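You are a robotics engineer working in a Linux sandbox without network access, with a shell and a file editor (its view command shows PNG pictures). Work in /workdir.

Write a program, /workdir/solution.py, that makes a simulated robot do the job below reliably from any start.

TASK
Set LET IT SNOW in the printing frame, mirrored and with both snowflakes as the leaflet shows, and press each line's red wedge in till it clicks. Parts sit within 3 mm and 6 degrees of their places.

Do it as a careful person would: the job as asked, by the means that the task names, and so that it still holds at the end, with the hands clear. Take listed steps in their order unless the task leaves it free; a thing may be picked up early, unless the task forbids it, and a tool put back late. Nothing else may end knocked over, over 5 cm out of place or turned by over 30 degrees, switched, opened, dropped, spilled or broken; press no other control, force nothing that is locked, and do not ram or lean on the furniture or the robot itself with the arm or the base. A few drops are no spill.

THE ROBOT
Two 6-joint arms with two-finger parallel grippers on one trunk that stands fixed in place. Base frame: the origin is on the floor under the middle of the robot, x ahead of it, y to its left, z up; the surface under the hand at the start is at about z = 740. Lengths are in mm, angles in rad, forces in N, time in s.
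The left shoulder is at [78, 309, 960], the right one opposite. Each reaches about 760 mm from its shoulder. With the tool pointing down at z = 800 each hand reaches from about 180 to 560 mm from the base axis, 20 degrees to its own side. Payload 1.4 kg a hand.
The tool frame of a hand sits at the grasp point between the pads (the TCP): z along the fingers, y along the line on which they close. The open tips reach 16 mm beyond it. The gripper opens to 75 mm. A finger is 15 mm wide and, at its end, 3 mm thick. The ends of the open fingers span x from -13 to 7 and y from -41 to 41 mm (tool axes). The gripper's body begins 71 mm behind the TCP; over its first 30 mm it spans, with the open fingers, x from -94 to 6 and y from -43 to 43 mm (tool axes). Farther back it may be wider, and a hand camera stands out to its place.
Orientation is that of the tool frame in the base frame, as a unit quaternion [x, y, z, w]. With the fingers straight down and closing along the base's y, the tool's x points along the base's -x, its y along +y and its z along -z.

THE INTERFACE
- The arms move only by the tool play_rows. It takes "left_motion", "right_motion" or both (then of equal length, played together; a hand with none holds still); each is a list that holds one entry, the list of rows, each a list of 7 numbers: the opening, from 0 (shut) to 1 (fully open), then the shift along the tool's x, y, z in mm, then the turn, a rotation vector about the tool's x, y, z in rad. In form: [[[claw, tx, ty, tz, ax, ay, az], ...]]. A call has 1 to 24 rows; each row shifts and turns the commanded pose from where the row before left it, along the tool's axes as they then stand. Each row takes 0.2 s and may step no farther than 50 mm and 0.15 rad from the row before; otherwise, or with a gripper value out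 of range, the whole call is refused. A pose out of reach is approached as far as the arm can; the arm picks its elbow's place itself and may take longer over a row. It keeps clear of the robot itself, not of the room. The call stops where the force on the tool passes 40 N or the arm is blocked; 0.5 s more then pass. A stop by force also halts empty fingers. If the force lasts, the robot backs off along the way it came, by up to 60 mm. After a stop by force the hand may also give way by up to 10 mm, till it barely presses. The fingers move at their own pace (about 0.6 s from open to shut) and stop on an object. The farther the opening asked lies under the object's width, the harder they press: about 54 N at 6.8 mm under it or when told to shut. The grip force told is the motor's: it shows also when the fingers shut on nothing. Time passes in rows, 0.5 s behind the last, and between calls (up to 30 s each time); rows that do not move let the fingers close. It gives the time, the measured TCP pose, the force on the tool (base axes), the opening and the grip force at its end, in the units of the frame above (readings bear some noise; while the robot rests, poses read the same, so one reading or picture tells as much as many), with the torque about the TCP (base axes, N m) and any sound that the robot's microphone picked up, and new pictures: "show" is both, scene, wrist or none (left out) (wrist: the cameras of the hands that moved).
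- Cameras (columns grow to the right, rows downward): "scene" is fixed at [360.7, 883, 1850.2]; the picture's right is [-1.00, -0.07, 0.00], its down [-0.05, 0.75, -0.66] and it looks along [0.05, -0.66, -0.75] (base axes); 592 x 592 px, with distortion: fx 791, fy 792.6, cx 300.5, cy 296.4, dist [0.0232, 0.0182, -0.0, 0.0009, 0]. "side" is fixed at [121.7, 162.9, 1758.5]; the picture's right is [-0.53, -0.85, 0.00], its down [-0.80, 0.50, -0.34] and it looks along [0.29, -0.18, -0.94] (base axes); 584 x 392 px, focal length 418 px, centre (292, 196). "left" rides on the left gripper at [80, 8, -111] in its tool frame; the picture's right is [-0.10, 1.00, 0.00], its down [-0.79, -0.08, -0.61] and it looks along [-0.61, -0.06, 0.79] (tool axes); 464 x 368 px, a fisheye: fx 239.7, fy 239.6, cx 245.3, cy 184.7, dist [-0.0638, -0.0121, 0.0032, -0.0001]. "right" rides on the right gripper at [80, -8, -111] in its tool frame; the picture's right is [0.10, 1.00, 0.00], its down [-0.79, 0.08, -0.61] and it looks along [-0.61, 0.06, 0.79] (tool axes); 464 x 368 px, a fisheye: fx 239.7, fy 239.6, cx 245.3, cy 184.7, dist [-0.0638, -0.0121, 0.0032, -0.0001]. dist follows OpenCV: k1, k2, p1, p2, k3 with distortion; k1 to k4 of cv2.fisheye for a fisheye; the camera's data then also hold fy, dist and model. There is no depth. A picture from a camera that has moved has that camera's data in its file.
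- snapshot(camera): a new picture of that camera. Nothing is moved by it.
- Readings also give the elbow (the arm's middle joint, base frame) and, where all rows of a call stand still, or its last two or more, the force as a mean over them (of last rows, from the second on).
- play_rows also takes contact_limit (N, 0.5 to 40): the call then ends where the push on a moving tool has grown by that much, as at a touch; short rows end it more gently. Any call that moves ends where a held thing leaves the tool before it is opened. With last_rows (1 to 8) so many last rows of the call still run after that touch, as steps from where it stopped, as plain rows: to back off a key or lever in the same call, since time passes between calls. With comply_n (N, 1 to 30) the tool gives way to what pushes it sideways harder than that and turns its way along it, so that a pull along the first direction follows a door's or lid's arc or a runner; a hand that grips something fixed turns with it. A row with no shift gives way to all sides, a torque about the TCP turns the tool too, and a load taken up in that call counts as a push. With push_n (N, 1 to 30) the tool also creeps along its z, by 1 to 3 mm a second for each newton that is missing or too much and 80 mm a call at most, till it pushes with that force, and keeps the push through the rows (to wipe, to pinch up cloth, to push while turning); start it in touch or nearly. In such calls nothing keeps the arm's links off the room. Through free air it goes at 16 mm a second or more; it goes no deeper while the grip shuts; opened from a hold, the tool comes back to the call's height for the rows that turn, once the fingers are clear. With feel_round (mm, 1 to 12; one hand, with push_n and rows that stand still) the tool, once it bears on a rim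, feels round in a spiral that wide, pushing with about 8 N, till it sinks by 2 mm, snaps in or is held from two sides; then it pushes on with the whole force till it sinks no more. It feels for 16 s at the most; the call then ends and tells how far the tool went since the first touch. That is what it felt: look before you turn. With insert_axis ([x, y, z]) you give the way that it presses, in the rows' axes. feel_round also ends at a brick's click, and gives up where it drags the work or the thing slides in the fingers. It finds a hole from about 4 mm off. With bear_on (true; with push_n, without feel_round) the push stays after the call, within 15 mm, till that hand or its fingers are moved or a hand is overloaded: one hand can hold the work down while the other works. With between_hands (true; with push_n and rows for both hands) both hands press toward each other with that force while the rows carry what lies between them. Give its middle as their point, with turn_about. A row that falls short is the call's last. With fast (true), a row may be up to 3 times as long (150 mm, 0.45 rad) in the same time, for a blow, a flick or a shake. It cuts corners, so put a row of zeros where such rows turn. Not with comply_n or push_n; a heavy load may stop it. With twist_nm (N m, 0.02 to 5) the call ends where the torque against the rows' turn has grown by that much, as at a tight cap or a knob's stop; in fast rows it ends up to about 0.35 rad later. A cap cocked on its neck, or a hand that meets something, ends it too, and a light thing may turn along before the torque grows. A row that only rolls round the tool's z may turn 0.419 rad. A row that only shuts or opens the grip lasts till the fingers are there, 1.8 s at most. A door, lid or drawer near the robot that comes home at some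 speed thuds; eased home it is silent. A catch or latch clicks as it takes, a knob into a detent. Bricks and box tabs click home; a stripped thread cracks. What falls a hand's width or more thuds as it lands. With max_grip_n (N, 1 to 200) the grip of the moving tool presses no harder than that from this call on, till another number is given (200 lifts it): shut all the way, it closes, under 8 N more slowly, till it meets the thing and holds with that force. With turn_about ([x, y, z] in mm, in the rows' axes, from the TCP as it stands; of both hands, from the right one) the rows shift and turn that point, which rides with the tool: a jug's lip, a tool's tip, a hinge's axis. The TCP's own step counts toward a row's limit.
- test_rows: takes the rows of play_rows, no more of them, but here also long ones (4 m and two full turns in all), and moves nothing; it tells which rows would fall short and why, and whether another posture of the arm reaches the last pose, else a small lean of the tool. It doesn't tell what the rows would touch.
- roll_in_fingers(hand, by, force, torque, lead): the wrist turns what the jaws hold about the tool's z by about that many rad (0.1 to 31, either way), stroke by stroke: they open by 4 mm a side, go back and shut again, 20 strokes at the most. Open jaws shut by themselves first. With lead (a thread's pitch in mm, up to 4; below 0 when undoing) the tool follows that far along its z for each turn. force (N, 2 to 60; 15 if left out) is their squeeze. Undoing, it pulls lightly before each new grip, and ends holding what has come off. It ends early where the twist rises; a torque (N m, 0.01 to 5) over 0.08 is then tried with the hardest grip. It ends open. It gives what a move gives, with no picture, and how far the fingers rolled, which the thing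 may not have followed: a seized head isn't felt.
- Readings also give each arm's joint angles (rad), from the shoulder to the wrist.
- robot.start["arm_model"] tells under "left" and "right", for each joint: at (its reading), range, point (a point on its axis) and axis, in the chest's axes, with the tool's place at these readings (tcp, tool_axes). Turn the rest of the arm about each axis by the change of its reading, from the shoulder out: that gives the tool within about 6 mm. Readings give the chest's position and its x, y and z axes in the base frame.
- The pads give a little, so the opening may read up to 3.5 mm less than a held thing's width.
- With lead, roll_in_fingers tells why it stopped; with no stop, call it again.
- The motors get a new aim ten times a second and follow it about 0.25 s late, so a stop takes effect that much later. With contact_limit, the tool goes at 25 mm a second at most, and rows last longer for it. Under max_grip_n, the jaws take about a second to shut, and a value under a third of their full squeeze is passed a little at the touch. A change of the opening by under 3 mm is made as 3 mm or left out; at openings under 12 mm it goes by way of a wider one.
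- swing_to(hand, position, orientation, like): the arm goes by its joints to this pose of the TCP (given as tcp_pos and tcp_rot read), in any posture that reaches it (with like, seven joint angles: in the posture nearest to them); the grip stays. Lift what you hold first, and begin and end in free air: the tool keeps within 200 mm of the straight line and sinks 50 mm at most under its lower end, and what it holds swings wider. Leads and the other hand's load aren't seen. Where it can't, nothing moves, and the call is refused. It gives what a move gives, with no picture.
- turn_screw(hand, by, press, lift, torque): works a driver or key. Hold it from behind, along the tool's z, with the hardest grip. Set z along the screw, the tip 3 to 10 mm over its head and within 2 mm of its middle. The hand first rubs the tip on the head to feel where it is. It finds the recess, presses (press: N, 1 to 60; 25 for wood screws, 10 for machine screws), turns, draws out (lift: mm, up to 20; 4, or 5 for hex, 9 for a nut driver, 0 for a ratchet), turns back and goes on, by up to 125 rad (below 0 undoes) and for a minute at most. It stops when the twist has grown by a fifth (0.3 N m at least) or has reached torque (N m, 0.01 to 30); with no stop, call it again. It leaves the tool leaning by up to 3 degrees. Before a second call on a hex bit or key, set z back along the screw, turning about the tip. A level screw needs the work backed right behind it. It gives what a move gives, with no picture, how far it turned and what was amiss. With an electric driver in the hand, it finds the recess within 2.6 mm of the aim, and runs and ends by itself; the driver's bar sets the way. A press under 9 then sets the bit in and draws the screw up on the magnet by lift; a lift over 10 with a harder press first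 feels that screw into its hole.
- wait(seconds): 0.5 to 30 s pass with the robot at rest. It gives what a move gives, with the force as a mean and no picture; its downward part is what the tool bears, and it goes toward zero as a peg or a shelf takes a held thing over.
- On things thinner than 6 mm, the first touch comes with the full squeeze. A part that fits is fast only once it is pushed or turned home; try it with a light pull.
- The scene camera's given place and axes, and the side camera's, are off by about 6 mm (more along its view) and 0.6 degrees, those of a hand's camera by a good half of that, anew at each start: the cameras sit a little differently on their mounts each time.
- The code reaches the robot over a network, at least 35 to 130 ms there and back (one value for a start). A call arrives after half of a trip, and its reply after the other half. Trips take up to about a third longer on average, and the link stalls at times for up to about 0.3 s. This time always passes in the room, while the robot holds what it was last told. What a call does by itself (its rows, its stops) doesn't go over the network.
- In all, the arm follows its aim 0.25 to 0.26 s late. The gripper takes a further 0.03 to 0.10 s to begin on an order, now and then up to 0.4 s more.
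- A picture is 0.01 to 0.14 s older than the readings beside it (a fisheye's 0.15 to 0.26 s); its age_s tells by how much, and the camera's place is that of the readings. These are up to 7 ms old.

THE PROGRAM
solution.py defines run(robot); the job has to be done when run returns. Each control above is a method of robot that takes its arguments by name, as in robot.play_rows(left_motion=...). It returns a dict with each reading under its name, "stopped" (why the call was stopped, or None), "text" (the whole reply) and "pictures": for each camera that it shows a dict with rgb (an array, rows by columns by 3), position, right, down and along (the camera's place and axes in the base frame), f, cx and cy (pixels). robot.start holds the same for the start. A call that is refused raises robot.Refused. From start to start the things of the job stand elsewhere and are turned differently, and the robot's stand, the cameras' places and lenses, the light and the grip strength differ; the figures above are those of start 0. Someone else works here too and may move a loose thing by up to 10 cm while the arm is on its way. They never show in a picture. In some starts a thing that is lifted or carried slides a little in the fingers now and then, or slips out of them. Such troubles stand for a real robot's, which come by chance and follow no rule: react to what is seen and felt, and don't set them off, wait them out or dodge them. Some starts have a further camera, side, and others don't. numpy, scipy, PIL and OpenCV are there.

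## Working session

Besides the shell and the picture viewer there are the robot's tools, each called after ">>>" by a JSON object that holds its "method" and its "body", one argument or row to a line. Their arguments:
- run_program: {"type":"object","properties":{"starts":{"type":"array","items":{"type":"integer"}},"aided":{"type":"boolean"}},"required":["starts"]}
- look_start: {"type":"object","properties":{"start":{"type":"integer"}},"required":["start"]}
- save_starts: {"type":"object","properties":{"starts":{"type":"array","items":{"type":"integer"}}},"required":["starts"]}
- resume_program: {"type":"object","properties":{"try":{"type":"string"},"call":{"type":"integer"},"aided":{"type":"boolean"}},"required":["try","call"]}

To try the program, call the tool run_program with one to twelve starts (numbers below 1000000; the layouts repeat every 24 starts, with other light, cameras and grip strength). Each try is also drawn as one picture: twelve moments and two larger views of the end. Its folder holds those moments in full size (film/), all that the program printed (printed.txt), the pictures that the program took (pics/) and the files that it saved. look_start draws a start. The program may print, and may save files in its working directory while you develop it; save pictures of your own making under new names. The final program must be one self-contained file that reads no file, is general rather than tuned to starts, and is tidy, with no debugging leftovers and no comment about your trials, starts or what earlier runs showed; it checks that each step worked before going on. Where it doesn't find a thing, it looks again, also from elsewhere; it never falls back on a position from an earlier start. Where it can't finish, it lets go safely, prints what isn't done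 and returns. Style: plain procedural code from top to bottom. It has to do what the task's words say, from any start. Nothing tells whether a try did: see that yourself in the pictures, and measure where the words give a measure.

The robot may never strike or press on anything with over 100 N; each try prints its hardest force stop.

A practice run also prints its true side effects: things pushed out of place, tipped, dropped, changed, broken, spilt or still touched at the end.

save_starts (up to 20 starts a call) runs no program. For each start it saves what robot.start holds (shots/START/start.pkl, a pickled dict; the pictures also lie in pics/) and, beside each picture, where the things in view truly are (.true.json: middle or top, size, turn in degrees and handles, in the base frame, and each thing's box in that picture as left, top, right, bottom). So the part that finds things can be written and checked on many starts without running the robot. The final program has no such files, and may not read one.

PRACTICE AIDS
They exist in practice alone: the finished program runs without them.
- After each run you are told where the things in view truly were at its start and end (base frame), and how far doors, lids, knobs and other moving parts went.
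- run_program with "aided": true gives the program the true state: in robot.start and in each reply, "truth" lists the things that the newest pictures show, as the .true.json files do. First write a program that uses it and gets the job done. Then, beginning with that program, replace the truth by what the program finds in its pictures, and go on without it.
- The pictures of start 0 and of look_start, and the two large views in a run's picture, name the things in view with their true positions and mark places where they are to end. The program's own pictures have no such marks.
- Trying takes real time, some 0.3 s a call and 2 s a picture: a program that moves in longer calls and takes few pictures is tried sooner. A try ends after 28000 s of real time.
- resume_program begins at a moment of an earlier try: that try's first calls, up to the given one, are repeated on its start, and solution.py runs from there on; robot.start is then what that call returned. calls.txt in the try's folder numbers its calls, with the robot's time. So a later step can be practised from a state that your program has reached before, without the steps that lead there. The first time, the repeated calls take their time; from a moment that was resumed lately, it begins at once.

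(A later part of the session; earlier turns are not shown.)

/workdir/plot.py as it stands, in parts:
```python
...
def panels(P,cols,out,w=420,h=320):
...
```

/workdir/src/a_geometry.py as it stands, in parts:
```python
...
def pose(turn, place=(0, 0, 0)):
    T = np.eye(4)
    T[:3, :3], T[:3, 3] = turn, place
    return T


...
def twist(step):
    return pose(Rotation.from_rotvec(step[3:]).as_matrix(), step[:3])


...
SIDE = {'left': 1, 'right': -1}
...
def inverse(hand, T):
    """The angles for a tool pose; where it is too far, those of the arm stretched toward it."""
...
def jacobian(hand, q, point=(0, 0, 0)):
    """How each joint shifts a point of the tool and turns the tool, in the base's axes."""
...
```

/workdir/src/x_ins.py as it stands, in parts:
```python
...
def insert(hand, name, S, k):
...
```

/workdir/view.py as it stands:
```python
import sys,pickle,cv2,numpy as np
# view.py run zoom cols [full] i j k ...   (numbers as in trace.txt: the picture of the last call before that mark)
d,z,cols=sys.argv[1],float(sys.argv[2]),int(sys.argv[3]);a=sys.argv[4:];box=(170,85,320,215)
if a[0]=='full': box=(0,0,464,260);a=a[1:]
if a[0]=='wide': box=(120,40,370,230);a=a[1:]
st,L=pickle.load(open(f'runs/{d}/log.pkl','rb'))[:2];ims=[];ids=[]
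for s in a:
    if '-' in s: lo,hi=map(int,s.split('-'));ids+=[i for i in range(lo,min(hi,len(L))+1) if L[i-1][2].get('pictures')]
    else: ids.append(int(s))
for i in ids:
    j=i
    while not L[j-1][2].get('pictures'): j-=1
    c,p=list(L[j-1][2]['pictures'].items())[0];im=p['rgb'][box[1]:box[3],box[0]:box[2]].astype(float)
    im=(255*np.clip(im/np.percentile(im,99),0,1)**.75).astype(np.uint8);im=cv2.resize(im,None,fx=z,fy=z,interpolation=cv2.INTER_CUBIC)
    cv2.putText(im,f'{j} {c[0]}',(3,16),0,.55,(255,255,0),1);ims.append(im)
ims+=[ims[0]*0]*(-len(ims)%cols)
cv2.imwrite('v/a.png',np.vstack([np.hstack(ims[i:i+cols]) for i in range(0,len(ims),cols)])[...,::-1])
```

```bash
cd /workdir && grep -E '=====|> |REPLY|width|grip' runs/009_start2/trace.txt | cut -c1-190
```

```text
[4] REPLY None ['taken']
[6] REPLY None ['taken']
[8] REPLY None ['taken']
[12] REPLY None ['taken']
[14] REPLY None ['taken']
[16] REPLY None ['taken']
[18] ===== L1 right
[21] REPLY None ['taken']
[23] REPLY None ['taken']
[24] width 23.2
[26] REPLY None ['taken']
[26] grip [-0.97 -0.07 -2.19  0.66 -2.42  0.33]
[29] REPLY None ['taken']
[29] > above [-7.22  0.26 28.06] [ 6.04 -1.58  0.52] F [ 0.1  0.5 -1.2] frame [355.91  23.26 143.33]
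[31] REPLY None ['taken']
[31] > hover True 0 [-5.97  2.89 13.24] [ 6.98  0.02 -0.07] F [-0.2 -1.1 -0.5] frame [355.9   23.27 143.3 ]
[33] REPLY None ['taken']
[33] > swept [-5.13  3.87  8.65] [8.07 0.01 0.02] F [0.1 1.3 0. ] frame [355.9   23.26 143.3 ]
[35] REPLY None ['taken']
[35] > down [-5.76  5.55 11.09] [ 1.29  0.16 -0.05] F [-0.3  0.   6.2] frame [355.87  23.26 143.27]
[37] REPLY None ['taken']
[37] > slid [-5.11  5.77 11.09] [ 1.61  0.53 -0.77] F [-1.4 -1.9  5.7] frame [355.83  23.31 143.28]
[40] REPLY None ['taken']
[43] ===== E2 left
[46] REPLY None ['taken']
[48] REPLY None ['taken']
[49] width 23.2
[51] REPLY None ['taken']
[51] grip [ 0.82  0.1   1.73 -0.16 -1.07  0.06]
[55] REPLY None ['taken']
[55] > above [-1.47  2.43 30.2 ] [ 6.99 -1.44  0.02] F [ 0.7 -0.9  4. ] frame [355.84  22.86 143.4 ]
[65] REPLY None ['taken']
[65] > hover True 8 [-5.38  1.78 18.91] [ 6.82 -9.67 -0.74] F [-0.5  0.1  0.6] frame [355.8   22.83 143.41]
[76] REPLY None ['taken']
[76] > hover False 10 [ 1.17  4.15 13.32] [  6.86 -19.46  -1.33] F [ 0.3 -0.9  0.1] frame [355.81  22.82 143.41]
[87] REPLY None ['taken']
[87] > hover False 10 [-4.31  2.83 13.4 ] [ 6.61 -0.58 -0.27] F [ 0.   0.5 -0.2] frame [355.89  22.76 143.37]
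[89] REPLY None ['taken']
[89] > swept [-3.27  2.73  7.57] [ 8.   -0.22 -0.77] F [-2.2  1.6  2.8] frame [355.86  22.73 143.39]
[91] REPLY None ['taken']
[91] > down [-14.86   2.36  10.06] [ 0.94  1.93 -0.15] F [-1.9  2.4  8. ] frame [355.86  22.71 143.4 ]
[93] REPLY None ['taken']
[93] > slid [-16.39   2.09   9.74] [0.41 3.21 0.38] F [-0.8  0.3  7.5] frame [355.85  22.71 143.4 ]
[96] REPLY None ['taken']
[98] ===== T3 right
[101] REPLY None ['taken']
[111] REPLY None ['taken']
[112] width 23.2
[114] REPLY None ['taken']
[114] grip [ 0.13  0.31 -1.45 -0.67 -0.47 -0.12]
[118] REPLY None ['taken']
[118] > above [-4.62  3.02 30.66] [ 6.77 -2.01 -0.3 ] F [-0.2  0.2  0.1] frame [355.84  22.85 143.42]
[130] REPLY None ['taken']
[130] > hover False 10 [-3.92  7.43 28.94] [  6.55 -10.07   1.78] F [-1.8 -2.6  8.8] frame [355.83  22.87 143.42]
[141] REPLY None ['taken']
[141] > hover False 10 [-4.51  9.2  26.7 ] [  6.91 -15.14   1.05] F [-1.  -2.   5.9] frame [355.84  22.86 143.41]
[142] REPLY None ["right hand out of reach, approached as far as the arm can: row 3 (row 3: the arm would meet the robot's body; short by 16.0 mm and 0.087 rad)"]
[152] REPLY None ['taken']
[152] > hover False 10 [-5.61  5.53 11.16] [ 7.72 -0.63 -0.8 ] F [ 2.7 -1.9  1.5] frame [355.74  22.89 143.4 ]
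[154] REPLY None ['taken']
[154] > swept [-8.44  9.37  4.29] [10.19  1.63 -0.51] F [ 4.4 -3.7  4. ] frame [355.73  22.91 143.39]
[156] REPLY None ['taken']
[156] > down [-8.28  9.06  6.2 ] [ 2.32  1.52 -0.52] F [ 1.9 -0.9  9.3] frame [355.72  22.93 143.39]
[158] REPLY None ['taken']
[158] > slid [-7.98  9.35  6.45] [ 2.22  2.23 -0.17] F [ 3.1 -2.7  8. ] frame [355.69  22.94 143.38]
[161] REPLY None ['taken']
[164] ===== _4 left
[168] REPLY None ['taken']
[173] REPLY None ['taken']
[174] width 23.2
[176] REPLY None ['taken']
[176] grip [ 1.2  -0.11 -0.61  0.01 -1.41 -0.33]
[180] REPLY None ['taken']
[180] > above [-5.37  2.96 30.81] [6.97 0.27 0.12] F [-0.6 -0.1 -0.4] frame [355.84  22.8  143.38]
[192] REPLY None ['taken']
[192] > hover False 10 [-17.03   9.72  25.23] [7.99 9.99 0.61] F [-0.6 -0.9  4.5] frame [355.84  22.82 143.38]
[203] REPLY None ['taken']
[203] > hover False 10 [-15.91  12.28  26.7 ] [ 8.69 -0.51 -0.39] F [-1.4 -0.1  3.4] frame [355.87  22.82 143.37]
[214] REPLY None ['taken']
[214] > hover False 10 [-10.4   14.84  23.03] [9.98 3.6  0.52] F [-1.7 -0.5  2.7] frame [355.88  22.82 143.36]
[216] REPLY None ['taken']
[216] > swept [-9.37 17.89 15.96] [ 9.94  2.23 -0.09] F [-1.6 -3.   3.2] frame [355.87  22.85 143.37]
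[218] REPLY None ['taken']
[218] > down [-6.77 18.81 11.89] [4.24 0.54 1.13] F [-1.9 -2.5  6. ] frame [355.89  22.83 143.36]
[220] REPLY None ['taken']
[220] > slid [-6.44 18.77 12.  ] [4.43 1.32 1.05] F [-0.5 -4.5  6.6] frame [355.89  22.82 143.36]
[223] REPLY None ['taken']
[224] ===== I5 left
[227] REPLY None ['taken']
[229] REPLY None ['taken']
[230] width 23.0
[232] REPLY None ['taken']
[232] grip [-0.26  0.16 -1.37 -0.38  0.94  0.28]
[235] REPLY None ['taken']
[235] > above [-5.63  0.33 27.85] [ 6.34 -1.59 -0.12] F [ 1.9 -0.7  0.2] frame [355.85  22.66 143.38]
[239] REPLY None ['taken']
[239] > hover True 2 [-5.07  3.9  15.51] [ 7.27 -0.23 -0.15] F [-0.2  0.6  1.9] frame [355.85  22.66 143.38]
[241] REPLY None ['taken']
[241] > swept [-4.64 -0.16 10.38] [7.63 1.87 0.36] F [-0.1 -0.2  0.7] frame [355.83  22.64 143.38]
[243] REPLY None ['taken']
[243] > down [-5.79  0.    6.56] [0.59 0.74 0.11] F [-2.6  1.7  3. ] frame [355.84  22.65 143.37]
[245] REPLY None ['taken']
[245] > slid [-5.09  0.02  7.25] [0.23 0.74 0.52] F [ 1.7 -1.3  4.5] frame [355.84  22.65 143.37]
[248] REPLY None ['taken']
[250] ===== T6 right
[253] REPLY None ['taken']
[265] REPLY None ['taken']
[276] REPLY None ['taken']
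[287] REPLY None ['taken']
[288] width 23.5
[290] REPLY None ['taken']
[290] grip [-0.65  0.25 13.24 -0.1  -2.86  0.85]
[294] REPLY None ['taken']
[294] > above [12.38 11.33 22.63] [ 8.34 -4.81  0.41] F [1.8 1.5 4.7] frame [355.9   22.61 143.37]
[306] REPLY None ['taken']
[306] > hover False 10 [13.17 11.58 22.94] [ 9.87 -5.32  0.24] F [-0.1 -0.8 10. ] frame [355.91  22.64 143.38]
[317] REPLY None ['taken']
[317] > hover False 10 [13.65 11.67 22.87] [ 9.58 -6.   -0.02] F [ 0.5 -3.4 12.8] frame [355.88  22.65 143.37]
[328] REPLY None ['taken']
[328] > hover False 10 [13.67 11.77 22.71] [10.04 -5.11  0.09] F [ 1.1 -1.4 11. ] frame [355.87  22.67 143.37]
[330] REPLY None ['taken']
[330] > swept [15.07 12.33 22.7 ] [11.69 -5.79  0.23] F [-0.9 -2.9 13.9] frame [355.86  22.68 143.37]
[332] REPLY None ['taken']
[332] > down [15.63 12.29 22.54] [ 3.29 -4.63  0.33] F [ 2.1 -0.7 17.3] frame [355.88  22.66 143.37]
[334] REPLY None ['taken']
[334] > slid [17.83 12.55 22.59] [ 3.62 -5.16  0.62] F [ 0.7 -2.7 17.8] frame [355.89  22.68 143.37]
[337] REPLY None ['taken']
[338] ===== #13 right
[342] REPLY None ['taken']
[354] REPLY None ['taken']
[365] REPLY None ['taken']
[376] REPLY None ['taken']
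[377] width 23.2
[379] REPLY None ['taken']
[379] grip [ 4.44 -0.51 10.2  -0.02  3.38 -0.11]
[383] REPLY None ['taken']
[383] > above [10.05  9.09 14.25] [ 8.36 -2.03 -0.4 ] F [2.5 0.6 1.2] frame [356.54  22.52 143.4 ]
[395] REPLY None ['taken']
[395] > hover False 10 [ 6.13  1.26 11.91] [ 6.98 -2.88 -0.57] F [-0.1 -1.3  1.4] frame [356.54  22.6  143.41]
[406] REPLY None ['taken']
[406] > hover False 10 [7.75 3.58 8.96] [ 7.84 -2.72 -0.15] F [ 0.1 -0.1  0.7] frame [356.53  22.64 143.41]
[417] REPLY None ['taken']
[417] > hover False 10 [12.01  2.83 14.2 ] [ 7.79 -3.62  0.65] F [0.5 0.  1.3] frame [356.54  22.64 143.41]
[419] REPLY None ['taken']
[419] > swept [15.13 11.08  1.  ] [10.46  1.66 -0.5 ] F [1.1 0.3 2.5] frame [356.53  22.61 143.4 ]
[421] REPLY None ['taken']
[421] > down [19.61  9.84  4.39] [ 3.28 -9.94 -1.93] F [-0.3 -2.6  6.1] frame [356.53  22.61 143.41]
[423] REPLY None ['taken']
[423] > pushed [19.96  9.91  4.01] [  3.46 -10.48  -2.36] F [ 0.7 -2.3  8. ] frame [356.52  22.61 143.41]
[425] REPLY None ['taken']
[425] > pushed [19.64 10.45  2.06] [  3.57 -10.39  -2.36] F [ 1.2 -6.4 17.1] frame [356.53  22.61 143.41]
[427] REPLY None ['taken']
[427] > pushed [20.74 13.24  0.2 ] [ 4.13 -7.92 -3.53] F [  1.  -11.6  26.2] frame [356.55  22.61 143.41]
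[431] REPLY None ['taken']
```

View /workdir/runs/009_start2/film.png

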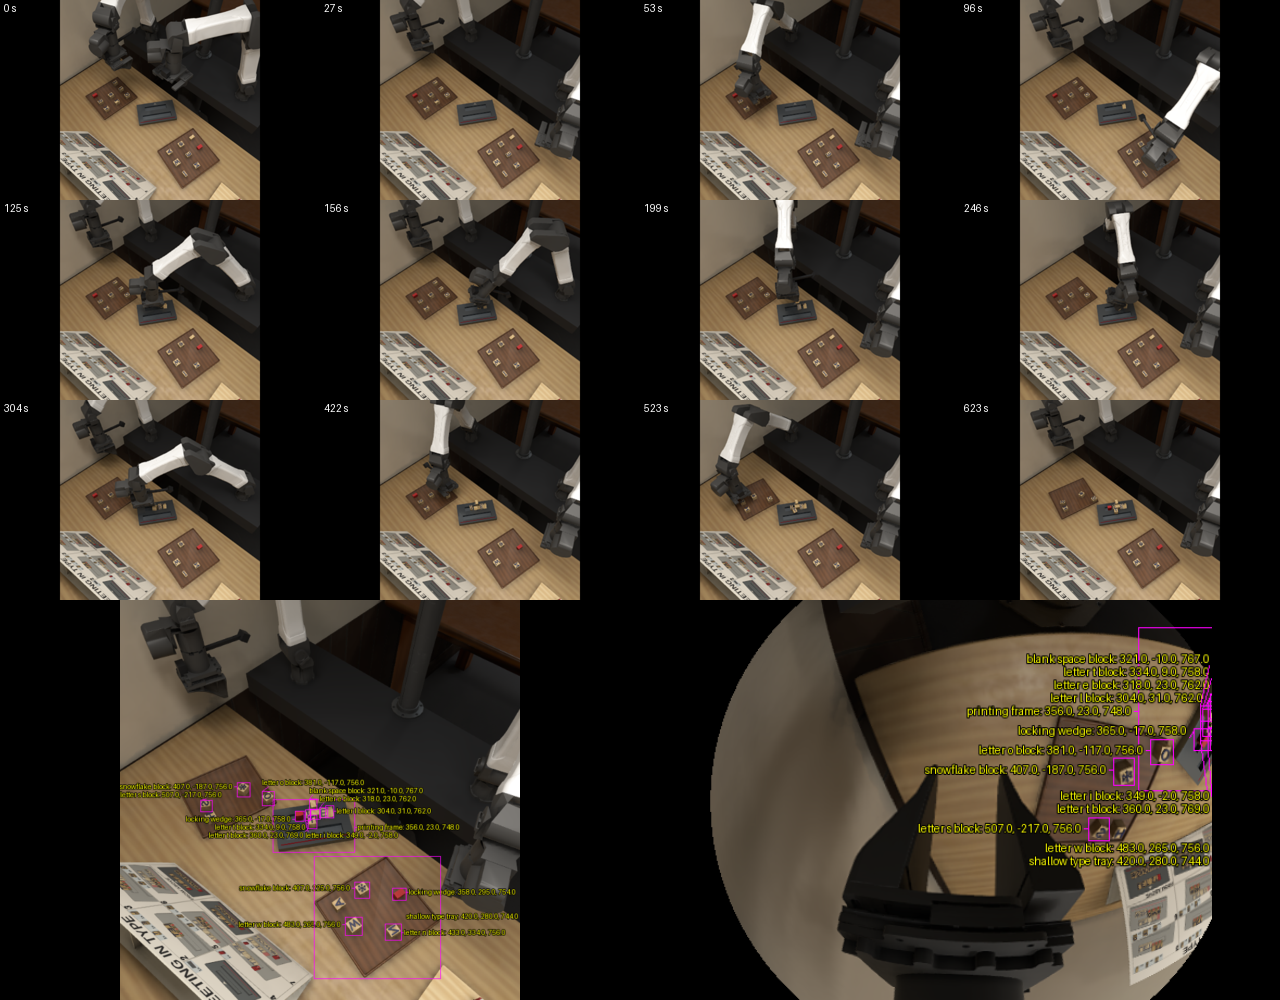

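```bash
cd /workdir && cat > jl.py <<'E'
exec(open('/workdir/src/a_geometry.py').read())
import pickle,sys
np.set_printoptions(precision=1,suppress=True,linewidth=200)
def rp(r,h): return pose(Rotation.from_quat(r[h+'_tcp_rot']).as_matrix(),r[h+'_tcp_pos'])
def load(run):
    st,L=pickle.load(open(f'/workdir/runs/{run}/log.pkl','rb'))[:2]
    aim={h:rp(st,h) for h in SIDE};last={h:inverse(h,aim[h]) for h in SIDE};ok={h:True for h in SIDE};out=[]
    for i,(n,kw,r) in enumerate(L):
        if n=='swing_to':
            h=kw['hand'];aim[h]=pose(Rotation.from_quat(kw['orientation']).as_matrix(),kw['position']);ok[h]=True;last[h]=inverse(h,rp(r,h))
        if n!='play_rows': continue
        for h in SIDE:
            if h+'_motion' not in kw: continue
            c0=inverse(h,aim[h]);C=[]
            for row in kw[h+'_motion'][0]: aim[h]=aim[h]@twist(np.array(row[1:]));C.append(inverse(h,aim[h]))
            if r['stopped'] or 'out of reach' in r['text'] or 'push_n' in kw: ok[h]=False;aim[h]=rp(r,h)
            q=inverse(h,rp(r,h));out.append(dict(i=i+1,h=h,c0=c0,C=np.array(C),q0=last[h],q=q,ok=ok[h],F=np.array(r[h+'_force']),M=np.array(r[h+'_moment']),t=r['clock']));last[h]=q
    return out
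if __name__=='__main__':
    D=load(sys.argv[1])
    for s in sys.argv[2:]:
        a=s.split('-')
        for d in D:
            if int(a[0])<=d['i']<=int(a[-1]):
                print(d['i'],d['h'],'q0',d['q0']*57.3,'\n  before',(d['c0']-d['q0'])*1e3)
                for c in d['C']: print('   cmd',(c-d['q0'])*1e3)
                print('  moved',(d['q']-d['q0'])*1e3,'F',d['F'])
E
python jl.py 009_start2 32 34; python - <<'E'
import sys;sys.path.insert(0,'/workdir');sys.argv=['']
from jl import *
X=[];Y=[]
for run in ('008_start2','009_start2'):
    for d in load(run):
        if d['ok']:
            J=jacobian(d['h'],d['q']);Y.append(J[:3].T@d['F']/1000+J[3:].T@d['M']);X.append(d['C'][-1]-d['q'])
X=np.array(X);Y=np.array(Y);np.set_printoptions(precision=3)
for j in range(6):
    A=np.c_[X[:,j],np.ones(len(X))];c=np.linalg.lstsq(A,Y[:,j],rcond=None)[0];print(j,c,np.std(Y[:,j]-A@c),np.std(Y[:,j]),len(X))
E
```

```text
32 right q0 [ 59.1  36.8 100.6  35.7   1.2  86.6] 
  before [-1.  -4.2 -6.3  0.4  0.4 -1.1]
   cmd [  9.7  30.7  -5.3 -34.2  -0.5  -0.3]
   cmd [ 10.2  34.9  -5.2 -38.6  -0.4  -0.5]
   cmd [ 10.7  39.1  -5.1 -43.   -0.4  -0.6]
   cmd [ 11.2  43.3  -5.  -47.3  -0.4  -0.8]
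   cmd [ 11.8 -23.   22.9 -52.9 -19.9 -19.9]
   cmd [ 12.2 -26.8  32.3 -58.4  -0.9 -20.3]
   cmd [ 12.6 -30.6  41.6 -63.8  -0.9 -20.8]
   cmd [ 13.1 -34.4  50.8 -69.3  -1.  -21.2]
   cmd [ 13.1 -34.4  50.8 -69.3  -1.  -21.2]
   cmd [  2.2  -5.2  32.3 -39.   -1.   -2.4]
  moved [  3.1  -3.2  28.7 -44.9  -3.9  -3.1] F [0.1 1.3 0. ]
34 right q0 [ 59.3  36.6 102.3  33.1   1.   86.5] 
  before [-1.  -2.   3.6  5.9  2.9  0.6]
   cmd [ -1.6  45.9 -42.8  67.6  23.9 -19.4]
   cmd [-17.3  61.3 -69.1  96.   25.8  20.9]
   cmd [-18.2  77.  -95.8 124.4  27.6  21.8]
   cmd [ -19.2   93.  -122.9  152.9   29.4   22.7]
   cmd [ -20.1  109.4 -150.3  181.5   31.2   23.6]
   cmd [ -21.   126.1 -178.2  210.2   33.    24.6]
   cmd [ -21.9  143.1 -206.5  239.    34.7   25.5]
   cmd [ -11.1  147.4 -208.2  174.5   15.6    7. ]
   cmd [ -11.2  151.8 -210.1  172.    15.6    7.1]
   cmd [ -11.4  156.2 -212.   169.5   15.6    7.2]
   cmd [ -11.4  156.2 -212.   169.5   15.6    7.2]
   cmd [ -11.4  126.9 -192.   198.8   15.6    7.2]
  moved [  -8.7  103.7 -198.   214.9   12.3    8.9] F [-0.3  0.   6.2]
0 [-37.364  -0.048] 0.2813703516036078 0.3087408080484399 453
1 [-50.187  -0.369] 0.8103929393102486 1.0167164817147152 453
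2 [-39.55   -0.326] 0.5902217907087571 0.6936900655430824 453
3 [-2.218  0.047] 0.3401961327133979 0.3411532336158354 453
4 [-9.056  0.003] 0.10908471392143886 0.15405357325801466 453
5 [-2.783  0.009] 0.05188439526668523 0.05417713038967022 453
```

```bash
cd /workdir && cat plot.py | head -30; python - <<'E'
import sys;sys.path.insert(0,'/workdir');sys.argv=['']
from jl import *
import cv2
X=[];Y=[];H=[]
for run in ('008_start2','009_start2'):
    for d in load(run):
        if d['ok']:
            J=jacobian(d['h'],d['q']);Y.append(J[:3].T@d['F']/1000+J[3:].T@d['M']);X.append(d['C'][-1]-d['q']);H.append(d['h'])
X=np.array(X);Y=np.array(Y)
ims=[]
for j in range(6):
    im=np.full((400,400,3),255,np.uint8);sx=.06;sy=5 if j<3 else 1
    cv2.line(im,(200,0),(200,400),(200,200,200));cv2.line(im,(0,200),(400,200),(200,200,200))
    for x,y,h in zip(X[:,j],Y[:,j],H): cv2.circle(im,(int(200+x/sx*200),int(200+y/sy*200)),1,(255,0,0) if h=='left' else (0,0,255),-1)
    cv2.putText(im,f'j{j} x+-{sx} y+-{sy}',(5,15),0,.5,(0,0,0));ims.append(im)
cv2.imwrite('v/a.png',np.vstack([np.hstack(ims[:3]),np.hstack(ims[3:])]))
E
```

```text
import numpy as np
from PIL import Image, ImageDraw
COL=[(200,0,0),(0,120,0),(0,0,220),(200,120,0),(160,0,160),(0,150,150),(0,0,0)]
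def panels(P,cols,out,w=420,h=320):
    rows=(len(P)+cols-1)//cols;im=Image.new('RGB',(w*cols,h*rows),'white');d=ImageDraw.Draw(im)
    for k,(title,series) in enumerate(P):
        ox,oy=w*(k%cols)+40,h*(k//cols)+18;W,H=w-50,h-40
        X=np.concatenate([np.asarray(s[0],float) for s in series]);Y=np.concatenate([np.asarray(s[1],float) for s in series])
        x0,x1,y0,y1=X.min(),X.max()+1e-9,Y.min(),Y.max()+1e-9
        d.text((ox,oy-15),title,fill='black')
        for t in np.linspace(0,1,5):
            d.line([ox+t*W,oy,ox+t*W,oy+H],fill=(220,220,220));d.line([ox,oy+t*H,ox+W,oy+t*H],fill=(220,220,220))
            d.text((ox+t*W-10,oy+H+3),'%.3g'%(x0+t*(x1-x0)),fill='black');d.text((ox-38,oy+H-t*H-5),'%.3g'%(y0+t*(y1-y0)),fill='black')
        for i,s in enumerate(series):
            pts=[(ox+(x-x0)/(x1-x0)*W,oy+H-(y-y0)/(y1-y0)*H) for x,y in zip(s[0],s[1])]
            if len(s)<3 and len(pts)>1: d.line(pts,fill=COL[i%7])
            for x,y in pts: d.ellipse([x-1.5,y-1.5,x+1.5,y+1.5],fill=COL[i%7])
    im.save(out)
```

View /workdir/v/a.png

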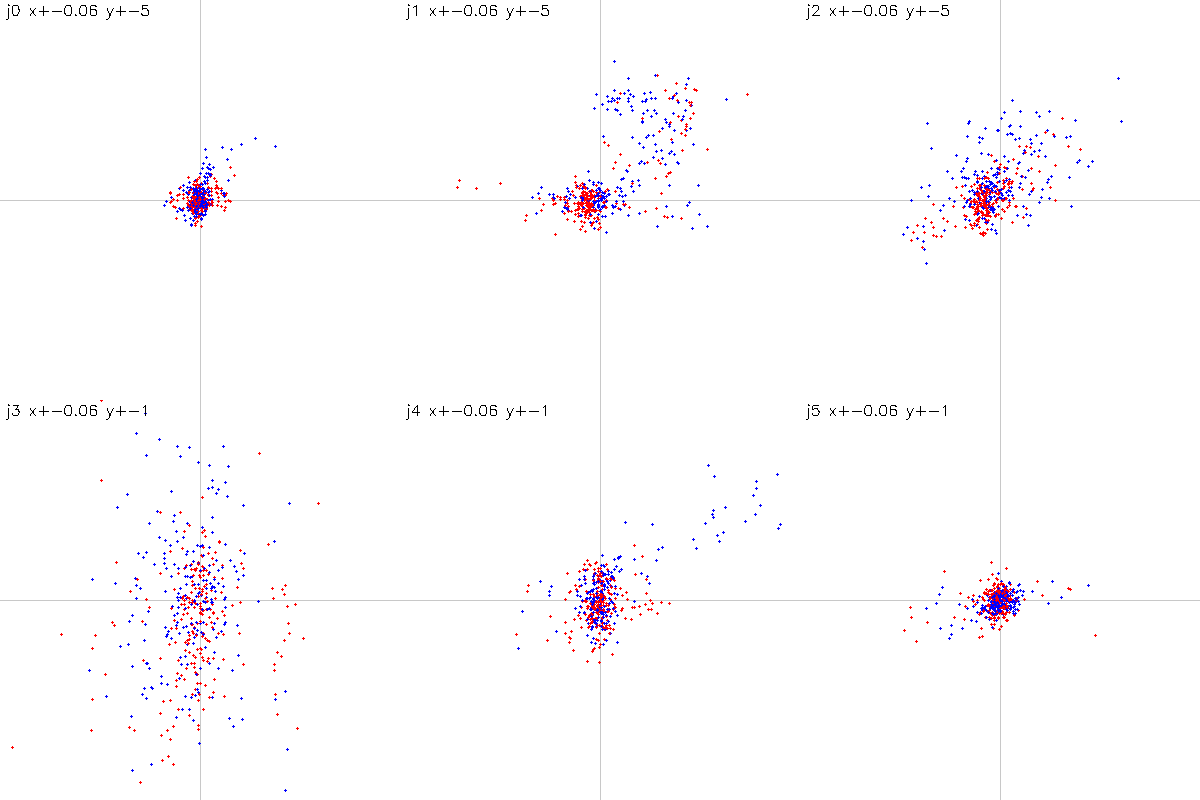

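```bash
cd /workdir && awk '/===== T3/,/width/' runs/009_start2/trace.txt | grep -v taken | cut -c1-170; awk '/===== T6/,/width/' runs/009_start2/trace.txt | grep -v taken | cut -c1-170; python jl.py 009_start2 102-106 | cut -c1-120
```

```text
[98] ===== T3 right
[101] part T3 0.74 (0.05, (1.0), ([ 1.45, -0.91, -1.74, -0.27, -0.48,  0.06]))
[101] part T6 0.82 (0.03, (1.0), ([ 0.87,  0.41, -0.28, -0.16,  0.77, -0.38]))
[102] after glide [ 0.77 -0.78  1.01 -0.1   0.02  0.06]
[111] part T3 0.81 (0.07, (1.1), ([ 0.73, -0.88, -0.64, -0.9 , -0.11,  0.39]))
[111] settled True 8 [-0.99  0.48 -0.34  0.09 -0.2  -0.19]
[112] width 23.2
[250] ===== T6 right
[253] part T6 0.72 (0.05, (131.7), ([ 1.16, -4.64,  1.26,  1.64,  0.12,  7.42]))
[253] part O10 0.78 (0.08, (1.0), ([-0.51, -2.09, -1.09, -0.29,  0.49,  0.18]))
[253] part *12 0.86 (0.04, (0.5), ([ 0.21, -0.48,  0.2 ,  0.73, -0.24, -0.16]))
[254] after glide [-11.46  -9.29  13.37  -1.16   2.76  -0.41]
[265] part T6 0.74 (0.04, (142.9), ([-1.19, -3.41,  0.46,  0.85, -0.14,  7.57]))
[265] settled False 10 [-5.32 -7.99 13.75 -0.98  1.4  -0.29]
[276] part T6 0.75 (0.04, (129.7), ([-1.8 , -4.18,  0.2 ,  0.61,  0.06,  7.34]))
[276] settled False 10 [-4.95 -8.97 13.88 -1.07  1.55 -0.42]
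[287] part T6 0.74 (0.05, (120.1), ([-3.58, -4.45, -0.05,  1.  , -2.47,  7.04]))
[287] settled False 10 [-5.54 -8.65 13.98 -0.93  1.41 -0.29]
[288] width 23.5
102 right q0 [ 12.3  26.4 116.1  38.    1.4  75.6] 
  before [ 0.  -8.3 -0.  -4.8  2.6 -2.4]
   cmd [-19.7  35.8  24.7 -50.3  20.9  18.6]
   cmd [-20.1  48.   31.1 -70.2  21.3  19. ]
   cmd [-20.5  60.5  37.2 -90.1  21.6  19.5]
   cmd [ -20.8   73.3   42.9 -109.8   22.    19.9]
   cmd [ -21.2   86.5   48.2 -129.5   22.3   20.3]
   cmd [ -21.2   86.5   48.2 -129.5   22.3   20.3]
   cmd [ -9.8  59.9  26.9 -96.9   3.2   2.6]
  moved [  -9.8   63.6   33.6 -102.2    3.1    4.1] F [-0.2 -0.3 -0.6]
103 right q0 [ 11.7  30.1 118.   32.1   1.5  75.9] 
  before [-0.  -3.8 -6.8  5.3  0.1 -1.5]
   cmd [ -0.   -0.  -34.   40.6  24.3   0. ]
   cmd [ -0.   -0.  -34.   40.6  24.3   0. ]
   cmd [ -0.7  -2.9 -14.4  12.    3.2  -0.9]
  moved [ -2.6  -1.2 -13.9   6.3   0.9   1.1] F [-0.6 -0.6 -0.4]
104 right q0 [ 11.6  30.  117.2  32.5   1.6  75.9] 
  before [ 2.  -1.7 -0.5  5.7  2.3 -1.9]
   cmd [30.7 -0.  23.   3.8  0.8  0. ]
   cmd [30.7 -0.  23.   3.8  0.8  0. ]
   cmd [ 9.1 -2.9  5.2  3.  -0.5 -0.9]
  moved [16.2  0.3 10.   1.1 -0.2 -0.5] F [ 0.   1.5 -1.2]
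105 right q0 [ 12.5  30.  117.8  32.5   1.6  75.9] 
  before [-7.1 -3.2 -4.8  1.9 -0.2 -0.4]
   cmd [-34.5  -0.   -4.1 -29.6 -25.    0. ]
   cmd [-34.5  -0.   -4.1 -29.6 -25.    0. ]
   cmd [-12.2  -2.9  -4.2  -1.8  -4.7  -0.9]
  moved [-21.4   0.4   0.2  -3.6  -5.1  -1.3] F [0.1 0.1 0. ]
106 right q0 [ 11.3  30.  117.8  32.3   1.3  75.8] 
  before [ 9.2 -3.3 -4.4  1.8  0.4  0.4]
   cmd [44.6  0.  -4.1  3.4  1.1 21.3]
   cmd [44.6  0.  -4.1  3.4  1.1 21.3]
   cmd [17.2 -2.9 -4.2  3.  -0.5  1.1]
  moved [25.2 -0.1 -0.8  1.7  1.7  5.9] F [ 1.3  0.6 -0.3]
```

```bash
cd /workdir && ls runs/006_start3 runs/007_start2 && sed -n '/^def run/,$p' runs/006_start3/solution.py | head -50; python view.py 009_start2 2 3 full 101 111 253 265 276 287
```

```text
runs/006_start3:
calls.txt
film
film.png
log.pkl
pics
printed.txt
solution.py

runs/007_start2:
calls.txt
film
film.png
log.pkl
pics
printed.txt
solution.py
def run(robot):
    log=[];s=robot.start;rng=np.random.default_rng(0)
    cmd={h:tcp(s,h) for h in SIDE}
    def play(h,Ts,claw=1,tag='',goal=None,**kw):
        rows=[]
        for T in Ts: rows.append([claw]+rel(cmd[h],T));cmd[h]=T
        r=robot.play_rows(**{h+'_motion':[rows]},**kw)
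        log.append((tag,h,cmd[h],r,goal))
        if r['stopped'] or 'out of reach' in r['text']: print(tag,r['stopped'],[l for l in r['text'].split('\n') if 'reach' in l])
        return r
    def go(h,T,hold=0,**kw):
        a,b=ik(h,cmd[h]),ik(h,T);d=np.array(rel(cmd[h],T))
        n=int(max(1,np.ceil(np.linalg.norm(d[:3])/30),np.ceil(np.abs(b-a).sum()/.14)))
        Ts=[fk(h,a+(b-a)*(i+1)/n) for i in range(n)]+[T]*hold
        while len(Ts)>24: play(h,Ts[:24]);Ts=Ts[24:]
        return play(h,Ts,**kw)
    h='right'
    go('left',down([280,380,930],20),tag='park')
    DB=np.array([9,-30,18,28,20,19])/1000
    for base in [down([440,-80,840],25),down([350,-250,830],-40)]:
      go(h,base,tag='move');q0=ik(h,base)
      for name,amp,n,per in [('dA',1.6,16,1),('dB',1.5,10,2),('dC',2.2,20,1),('dD',1.6,8,1)]:
        for k in range(8):
            q=q0+rng.normal(size=6)*.01
            seq=[q+DB*(amp-(amp-.5)*i/(n-1))*(-1)**i for i in range(n) for _ in range(per)]+[q]
            play(h,[fk(h,x) for x in seq],tag=name,goal=q,fast=True)
      for name,dist,n in [('aA',20,4),('aB',20,8),('aC',8,4),('aD',20,1)]:
        for k in range(8):
            q=q0+rng.normal(size=6)*.01;T=fk(h,q);U=T.copy();U[2,3]+=dist;U[0,3]-=dist*.3;qu=ik(h,U)
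            sg=np.sign(q-qu);sg[[0,4,5]]=1;qu[[0,4,5]]-=.01
            A=np.abs(DB)*sg
            seq=[qu-A]*2+[qu+A]+[qu+(q-qu)*(i+1)/n+A for i in range(n)]+[q+A]
            play(h,[fk(h,x) for x in seq],tag=name,goal=(q,sg),fast=True)
      go(h,base,tag='move')
      for per in (1,2):
       for amp in [.8,1,1.2,1.4,1.6,1.8,2.]:
        for sg in [1,1,-1,-1]:
            q=ik(h,tcp(log[-1][3],h))
            play(h,[fk(h,q+DB*amp*sg)]*per+[fk(h,q)],tag='p%d'%per,goal=(q,amp,sg),fast=True)
    pickle.dump(log,open('log.pkl','wb'))
```

View /workdir/v/a.png

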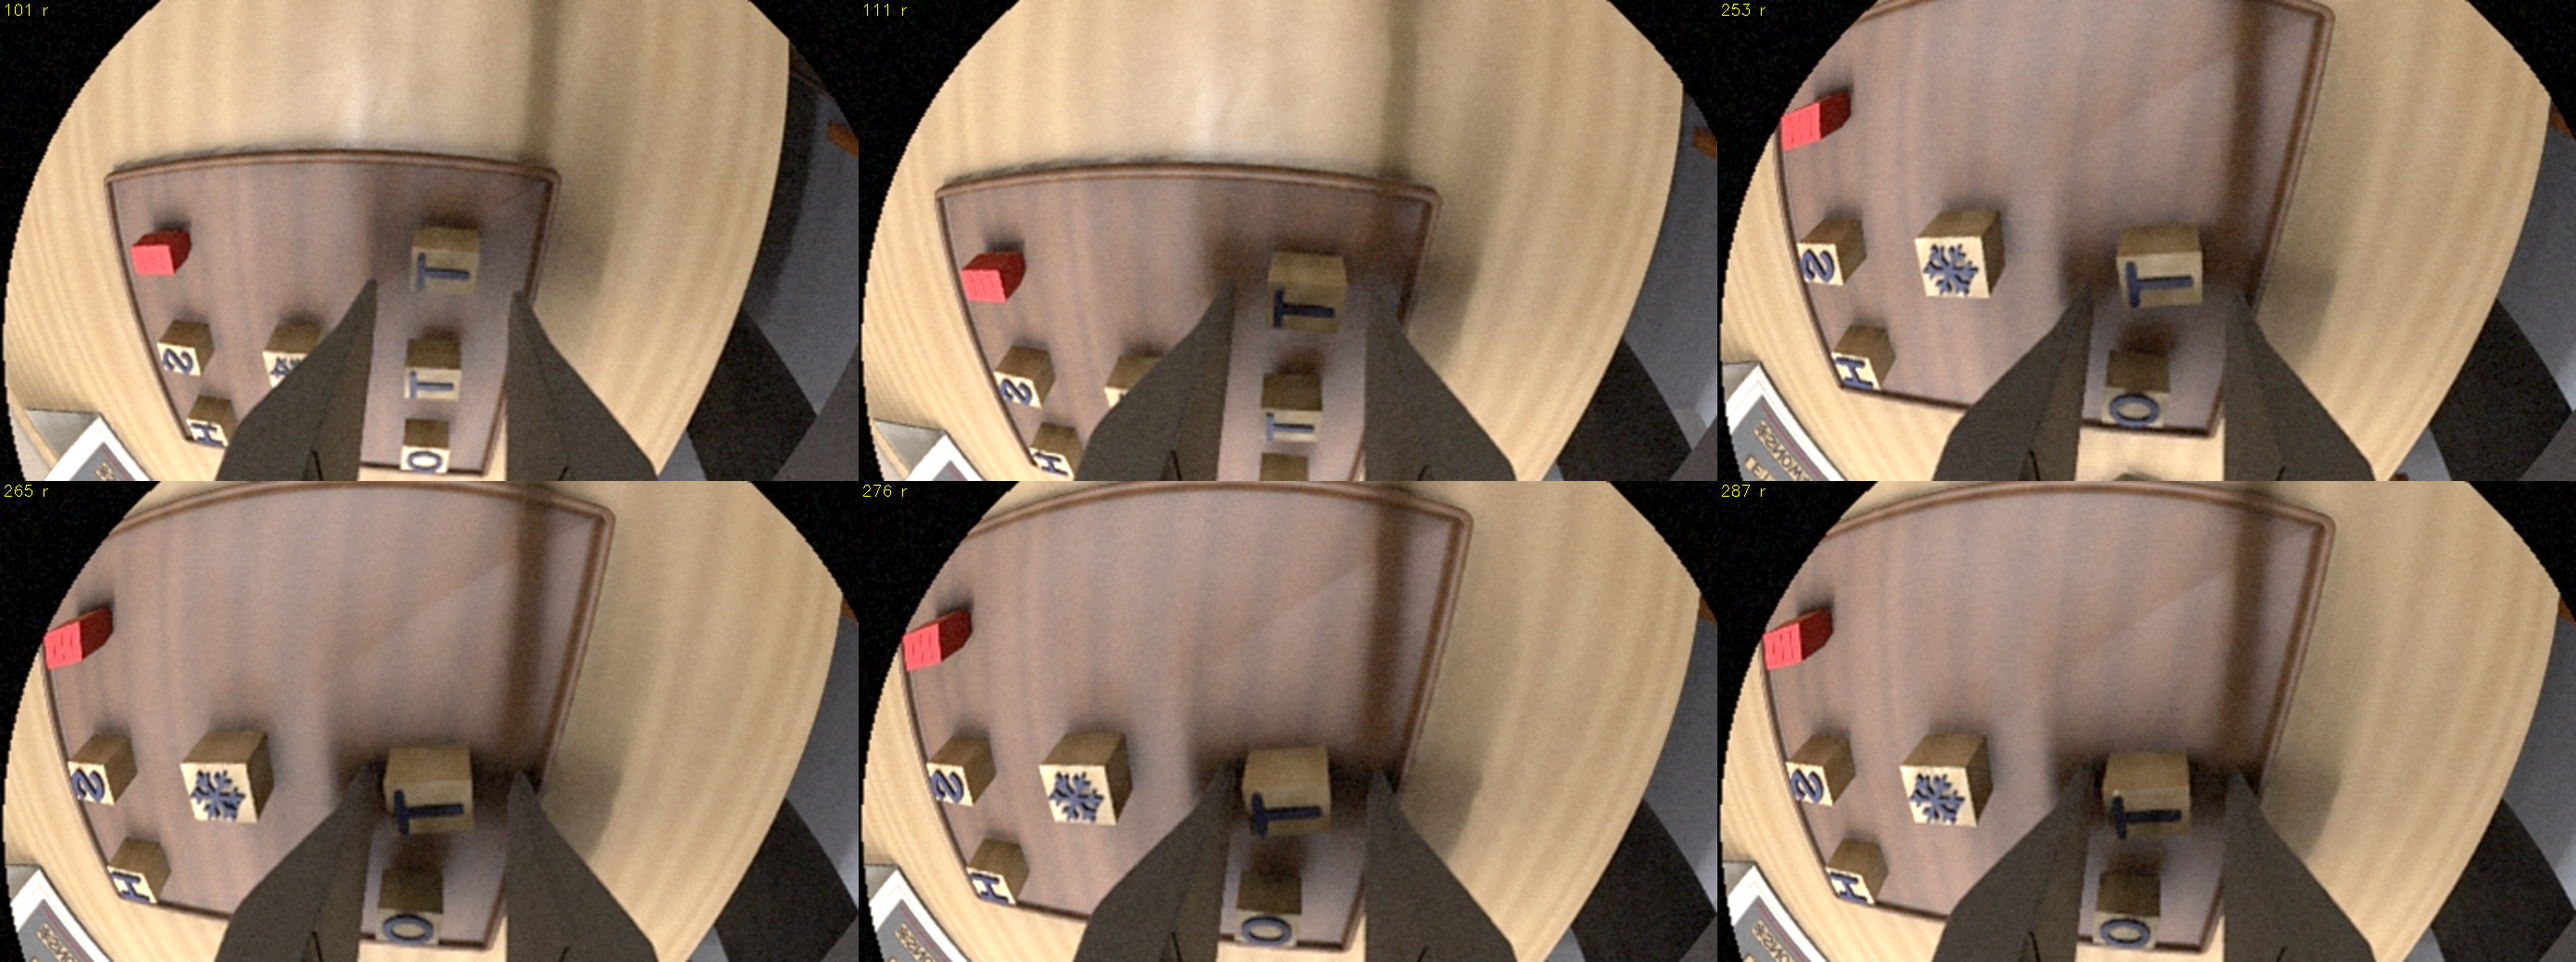

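```bash
cd /workdir && cat body.py | head -20; python - <<'E'
import sys;sys.path.insert(0,'/workdir');sys.argv=['']
from jl import *
from plot import panels
D=[d for run in ('007_start2','008_start2','009_start2') for d in load(run) if d['ok'] and np.linalg.norm(d['F'])<2]
P=[]
for j in range(6):
    S=[]
    for h in SIDE:
        E=[d for d in D if len(d['C'])==3 and d['h']==h and abs(d['C'][0]-d['C'][1]).max()<1e-4 and abs(d['C'][0][j]-d['q0'][j])<.07]
        S.append(([1e3*(d['C'][0]-d['q0'])[j] for d in E],[1e3*(d['q']-d['q0'])[j] for d in E],'.'))
    P.append((f'j{j} pulse vs moved',S))
panels(P,3,'v/a.png',520,420);print(len(D))
E
```

```text
def run(robot):
    log=[];s=robot.start;rng=np.random.default_rng(0)
    cmd={h:tcp(s,h) for h in SIDE}
    def play(h,Ts,claw=1,tag='',goal=None,**kw):
        rows=[]
        for T in Ts: rows.append([claw]+rel(cmd[h],T));cmd[h]=T
        r=robot.play_rows(**{h+'_motion':[rows]},**kw)
        log.append((tag,h,cmd[h],r,goal))
        if r['stopped'] or 'out of reach' in r['text']:
            print(tag,r['stopped'],[l for l in r['text'].split('\n') if 'reach' in l]);cmd[h]=tcp(r,h)
        return r
    def go(h,T,hold=0,**kw):
        a,b=ik(h,cmd[h]),ik(h,T);d=np.array(rel(cmd[h],T))
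        n=int(max(1,np.ceil(np.linalg.norm(d[:3])/30),np.ceil(np.abs(b-a).sum()/.14)))
        Ts=[fk(h,a+(b-a)*(i+1)/n) for i in range(n)]+[T]*hold
        while len(Ts)>24: play(h,Ts[:24]);Ts=Ts[24:]
        return play(h,Ts,**kw)
    go('left',down([280,380,930],20),tag='park')
    for h,c in(('right',[449,-223]),('left',[420,280])):
        go(h,down([*c,880],0),tag='view',show='wrist',hold=1)Traceback (most recent call last):
  File "<stdin>", line 4, in <module>
  File "/workdir/jl.py", line 7, in load
    aim={h:rp(st,h) for h in SIDE};last={h:inverse(h,aim[h]) for h in SIDE};ok={h:True for h in SIDE};out=[]
           ~~^^^^^^
  File "/workdir/jl.py", line 4, in rp
    def rp(r,h): return pose(Rotation.from_quat(r[h+'_tcp_rot']).as_matrix(),r[h+'_tcp_pos'])
                                                ~^^^^^^^^^^^^^^
TypeError: tuple indices must be integers or slices, not str
```

View /workdir/v/a.png

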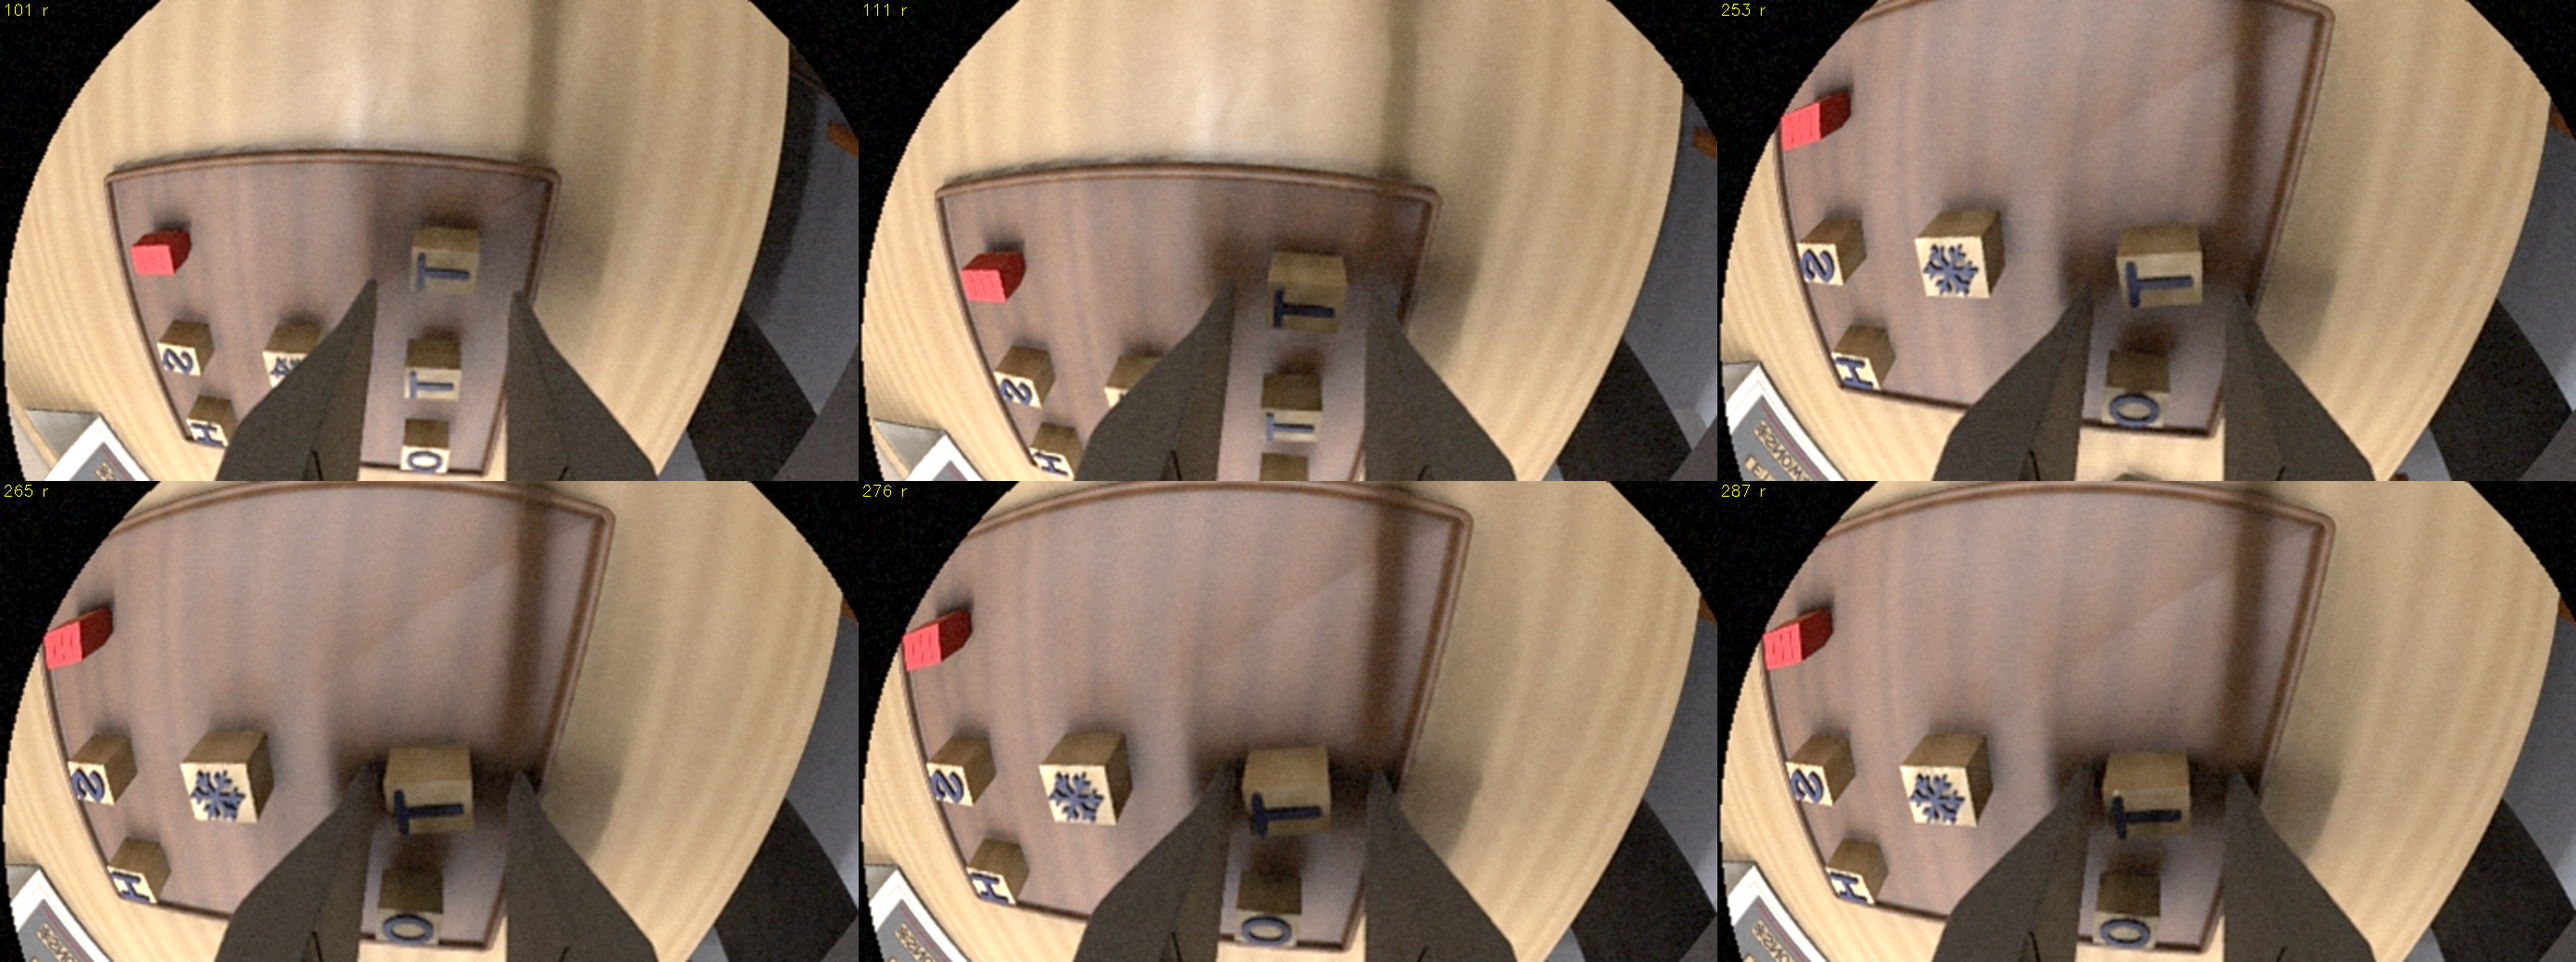

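```bash
cd /workdir && python - <<'E'
import sys;sys.path.insert(0,'/workdir');sys.argv=['']
from jl import *
from plot import panels
D=[d for run in ('008_start2','009_start2') for d in load(run) if d['ok'] and np.linalg.norm(d['F'])<2]
P=[]
for j in range(6):
    S=[]
    for h in SIDE:
        E=[d for d in D if len(d['C'])==3 and d['h']==h and abs(d['C'][0]-d['C'][1]).max()<1e-4 and abs(d['C'][0][j]-d['q0'][j])<.07]
        S.append(([1e3*(d['C'][0]-d['q0'])[j] for d in E],[1e3*(d['q']-d['q0'])[j] for d in E],'.'))
    P.append((f'j{j} pulse vs moved',S))
panels(P,3,'v/b.png',440,340);print(len(D))
E
```

```text
271
```

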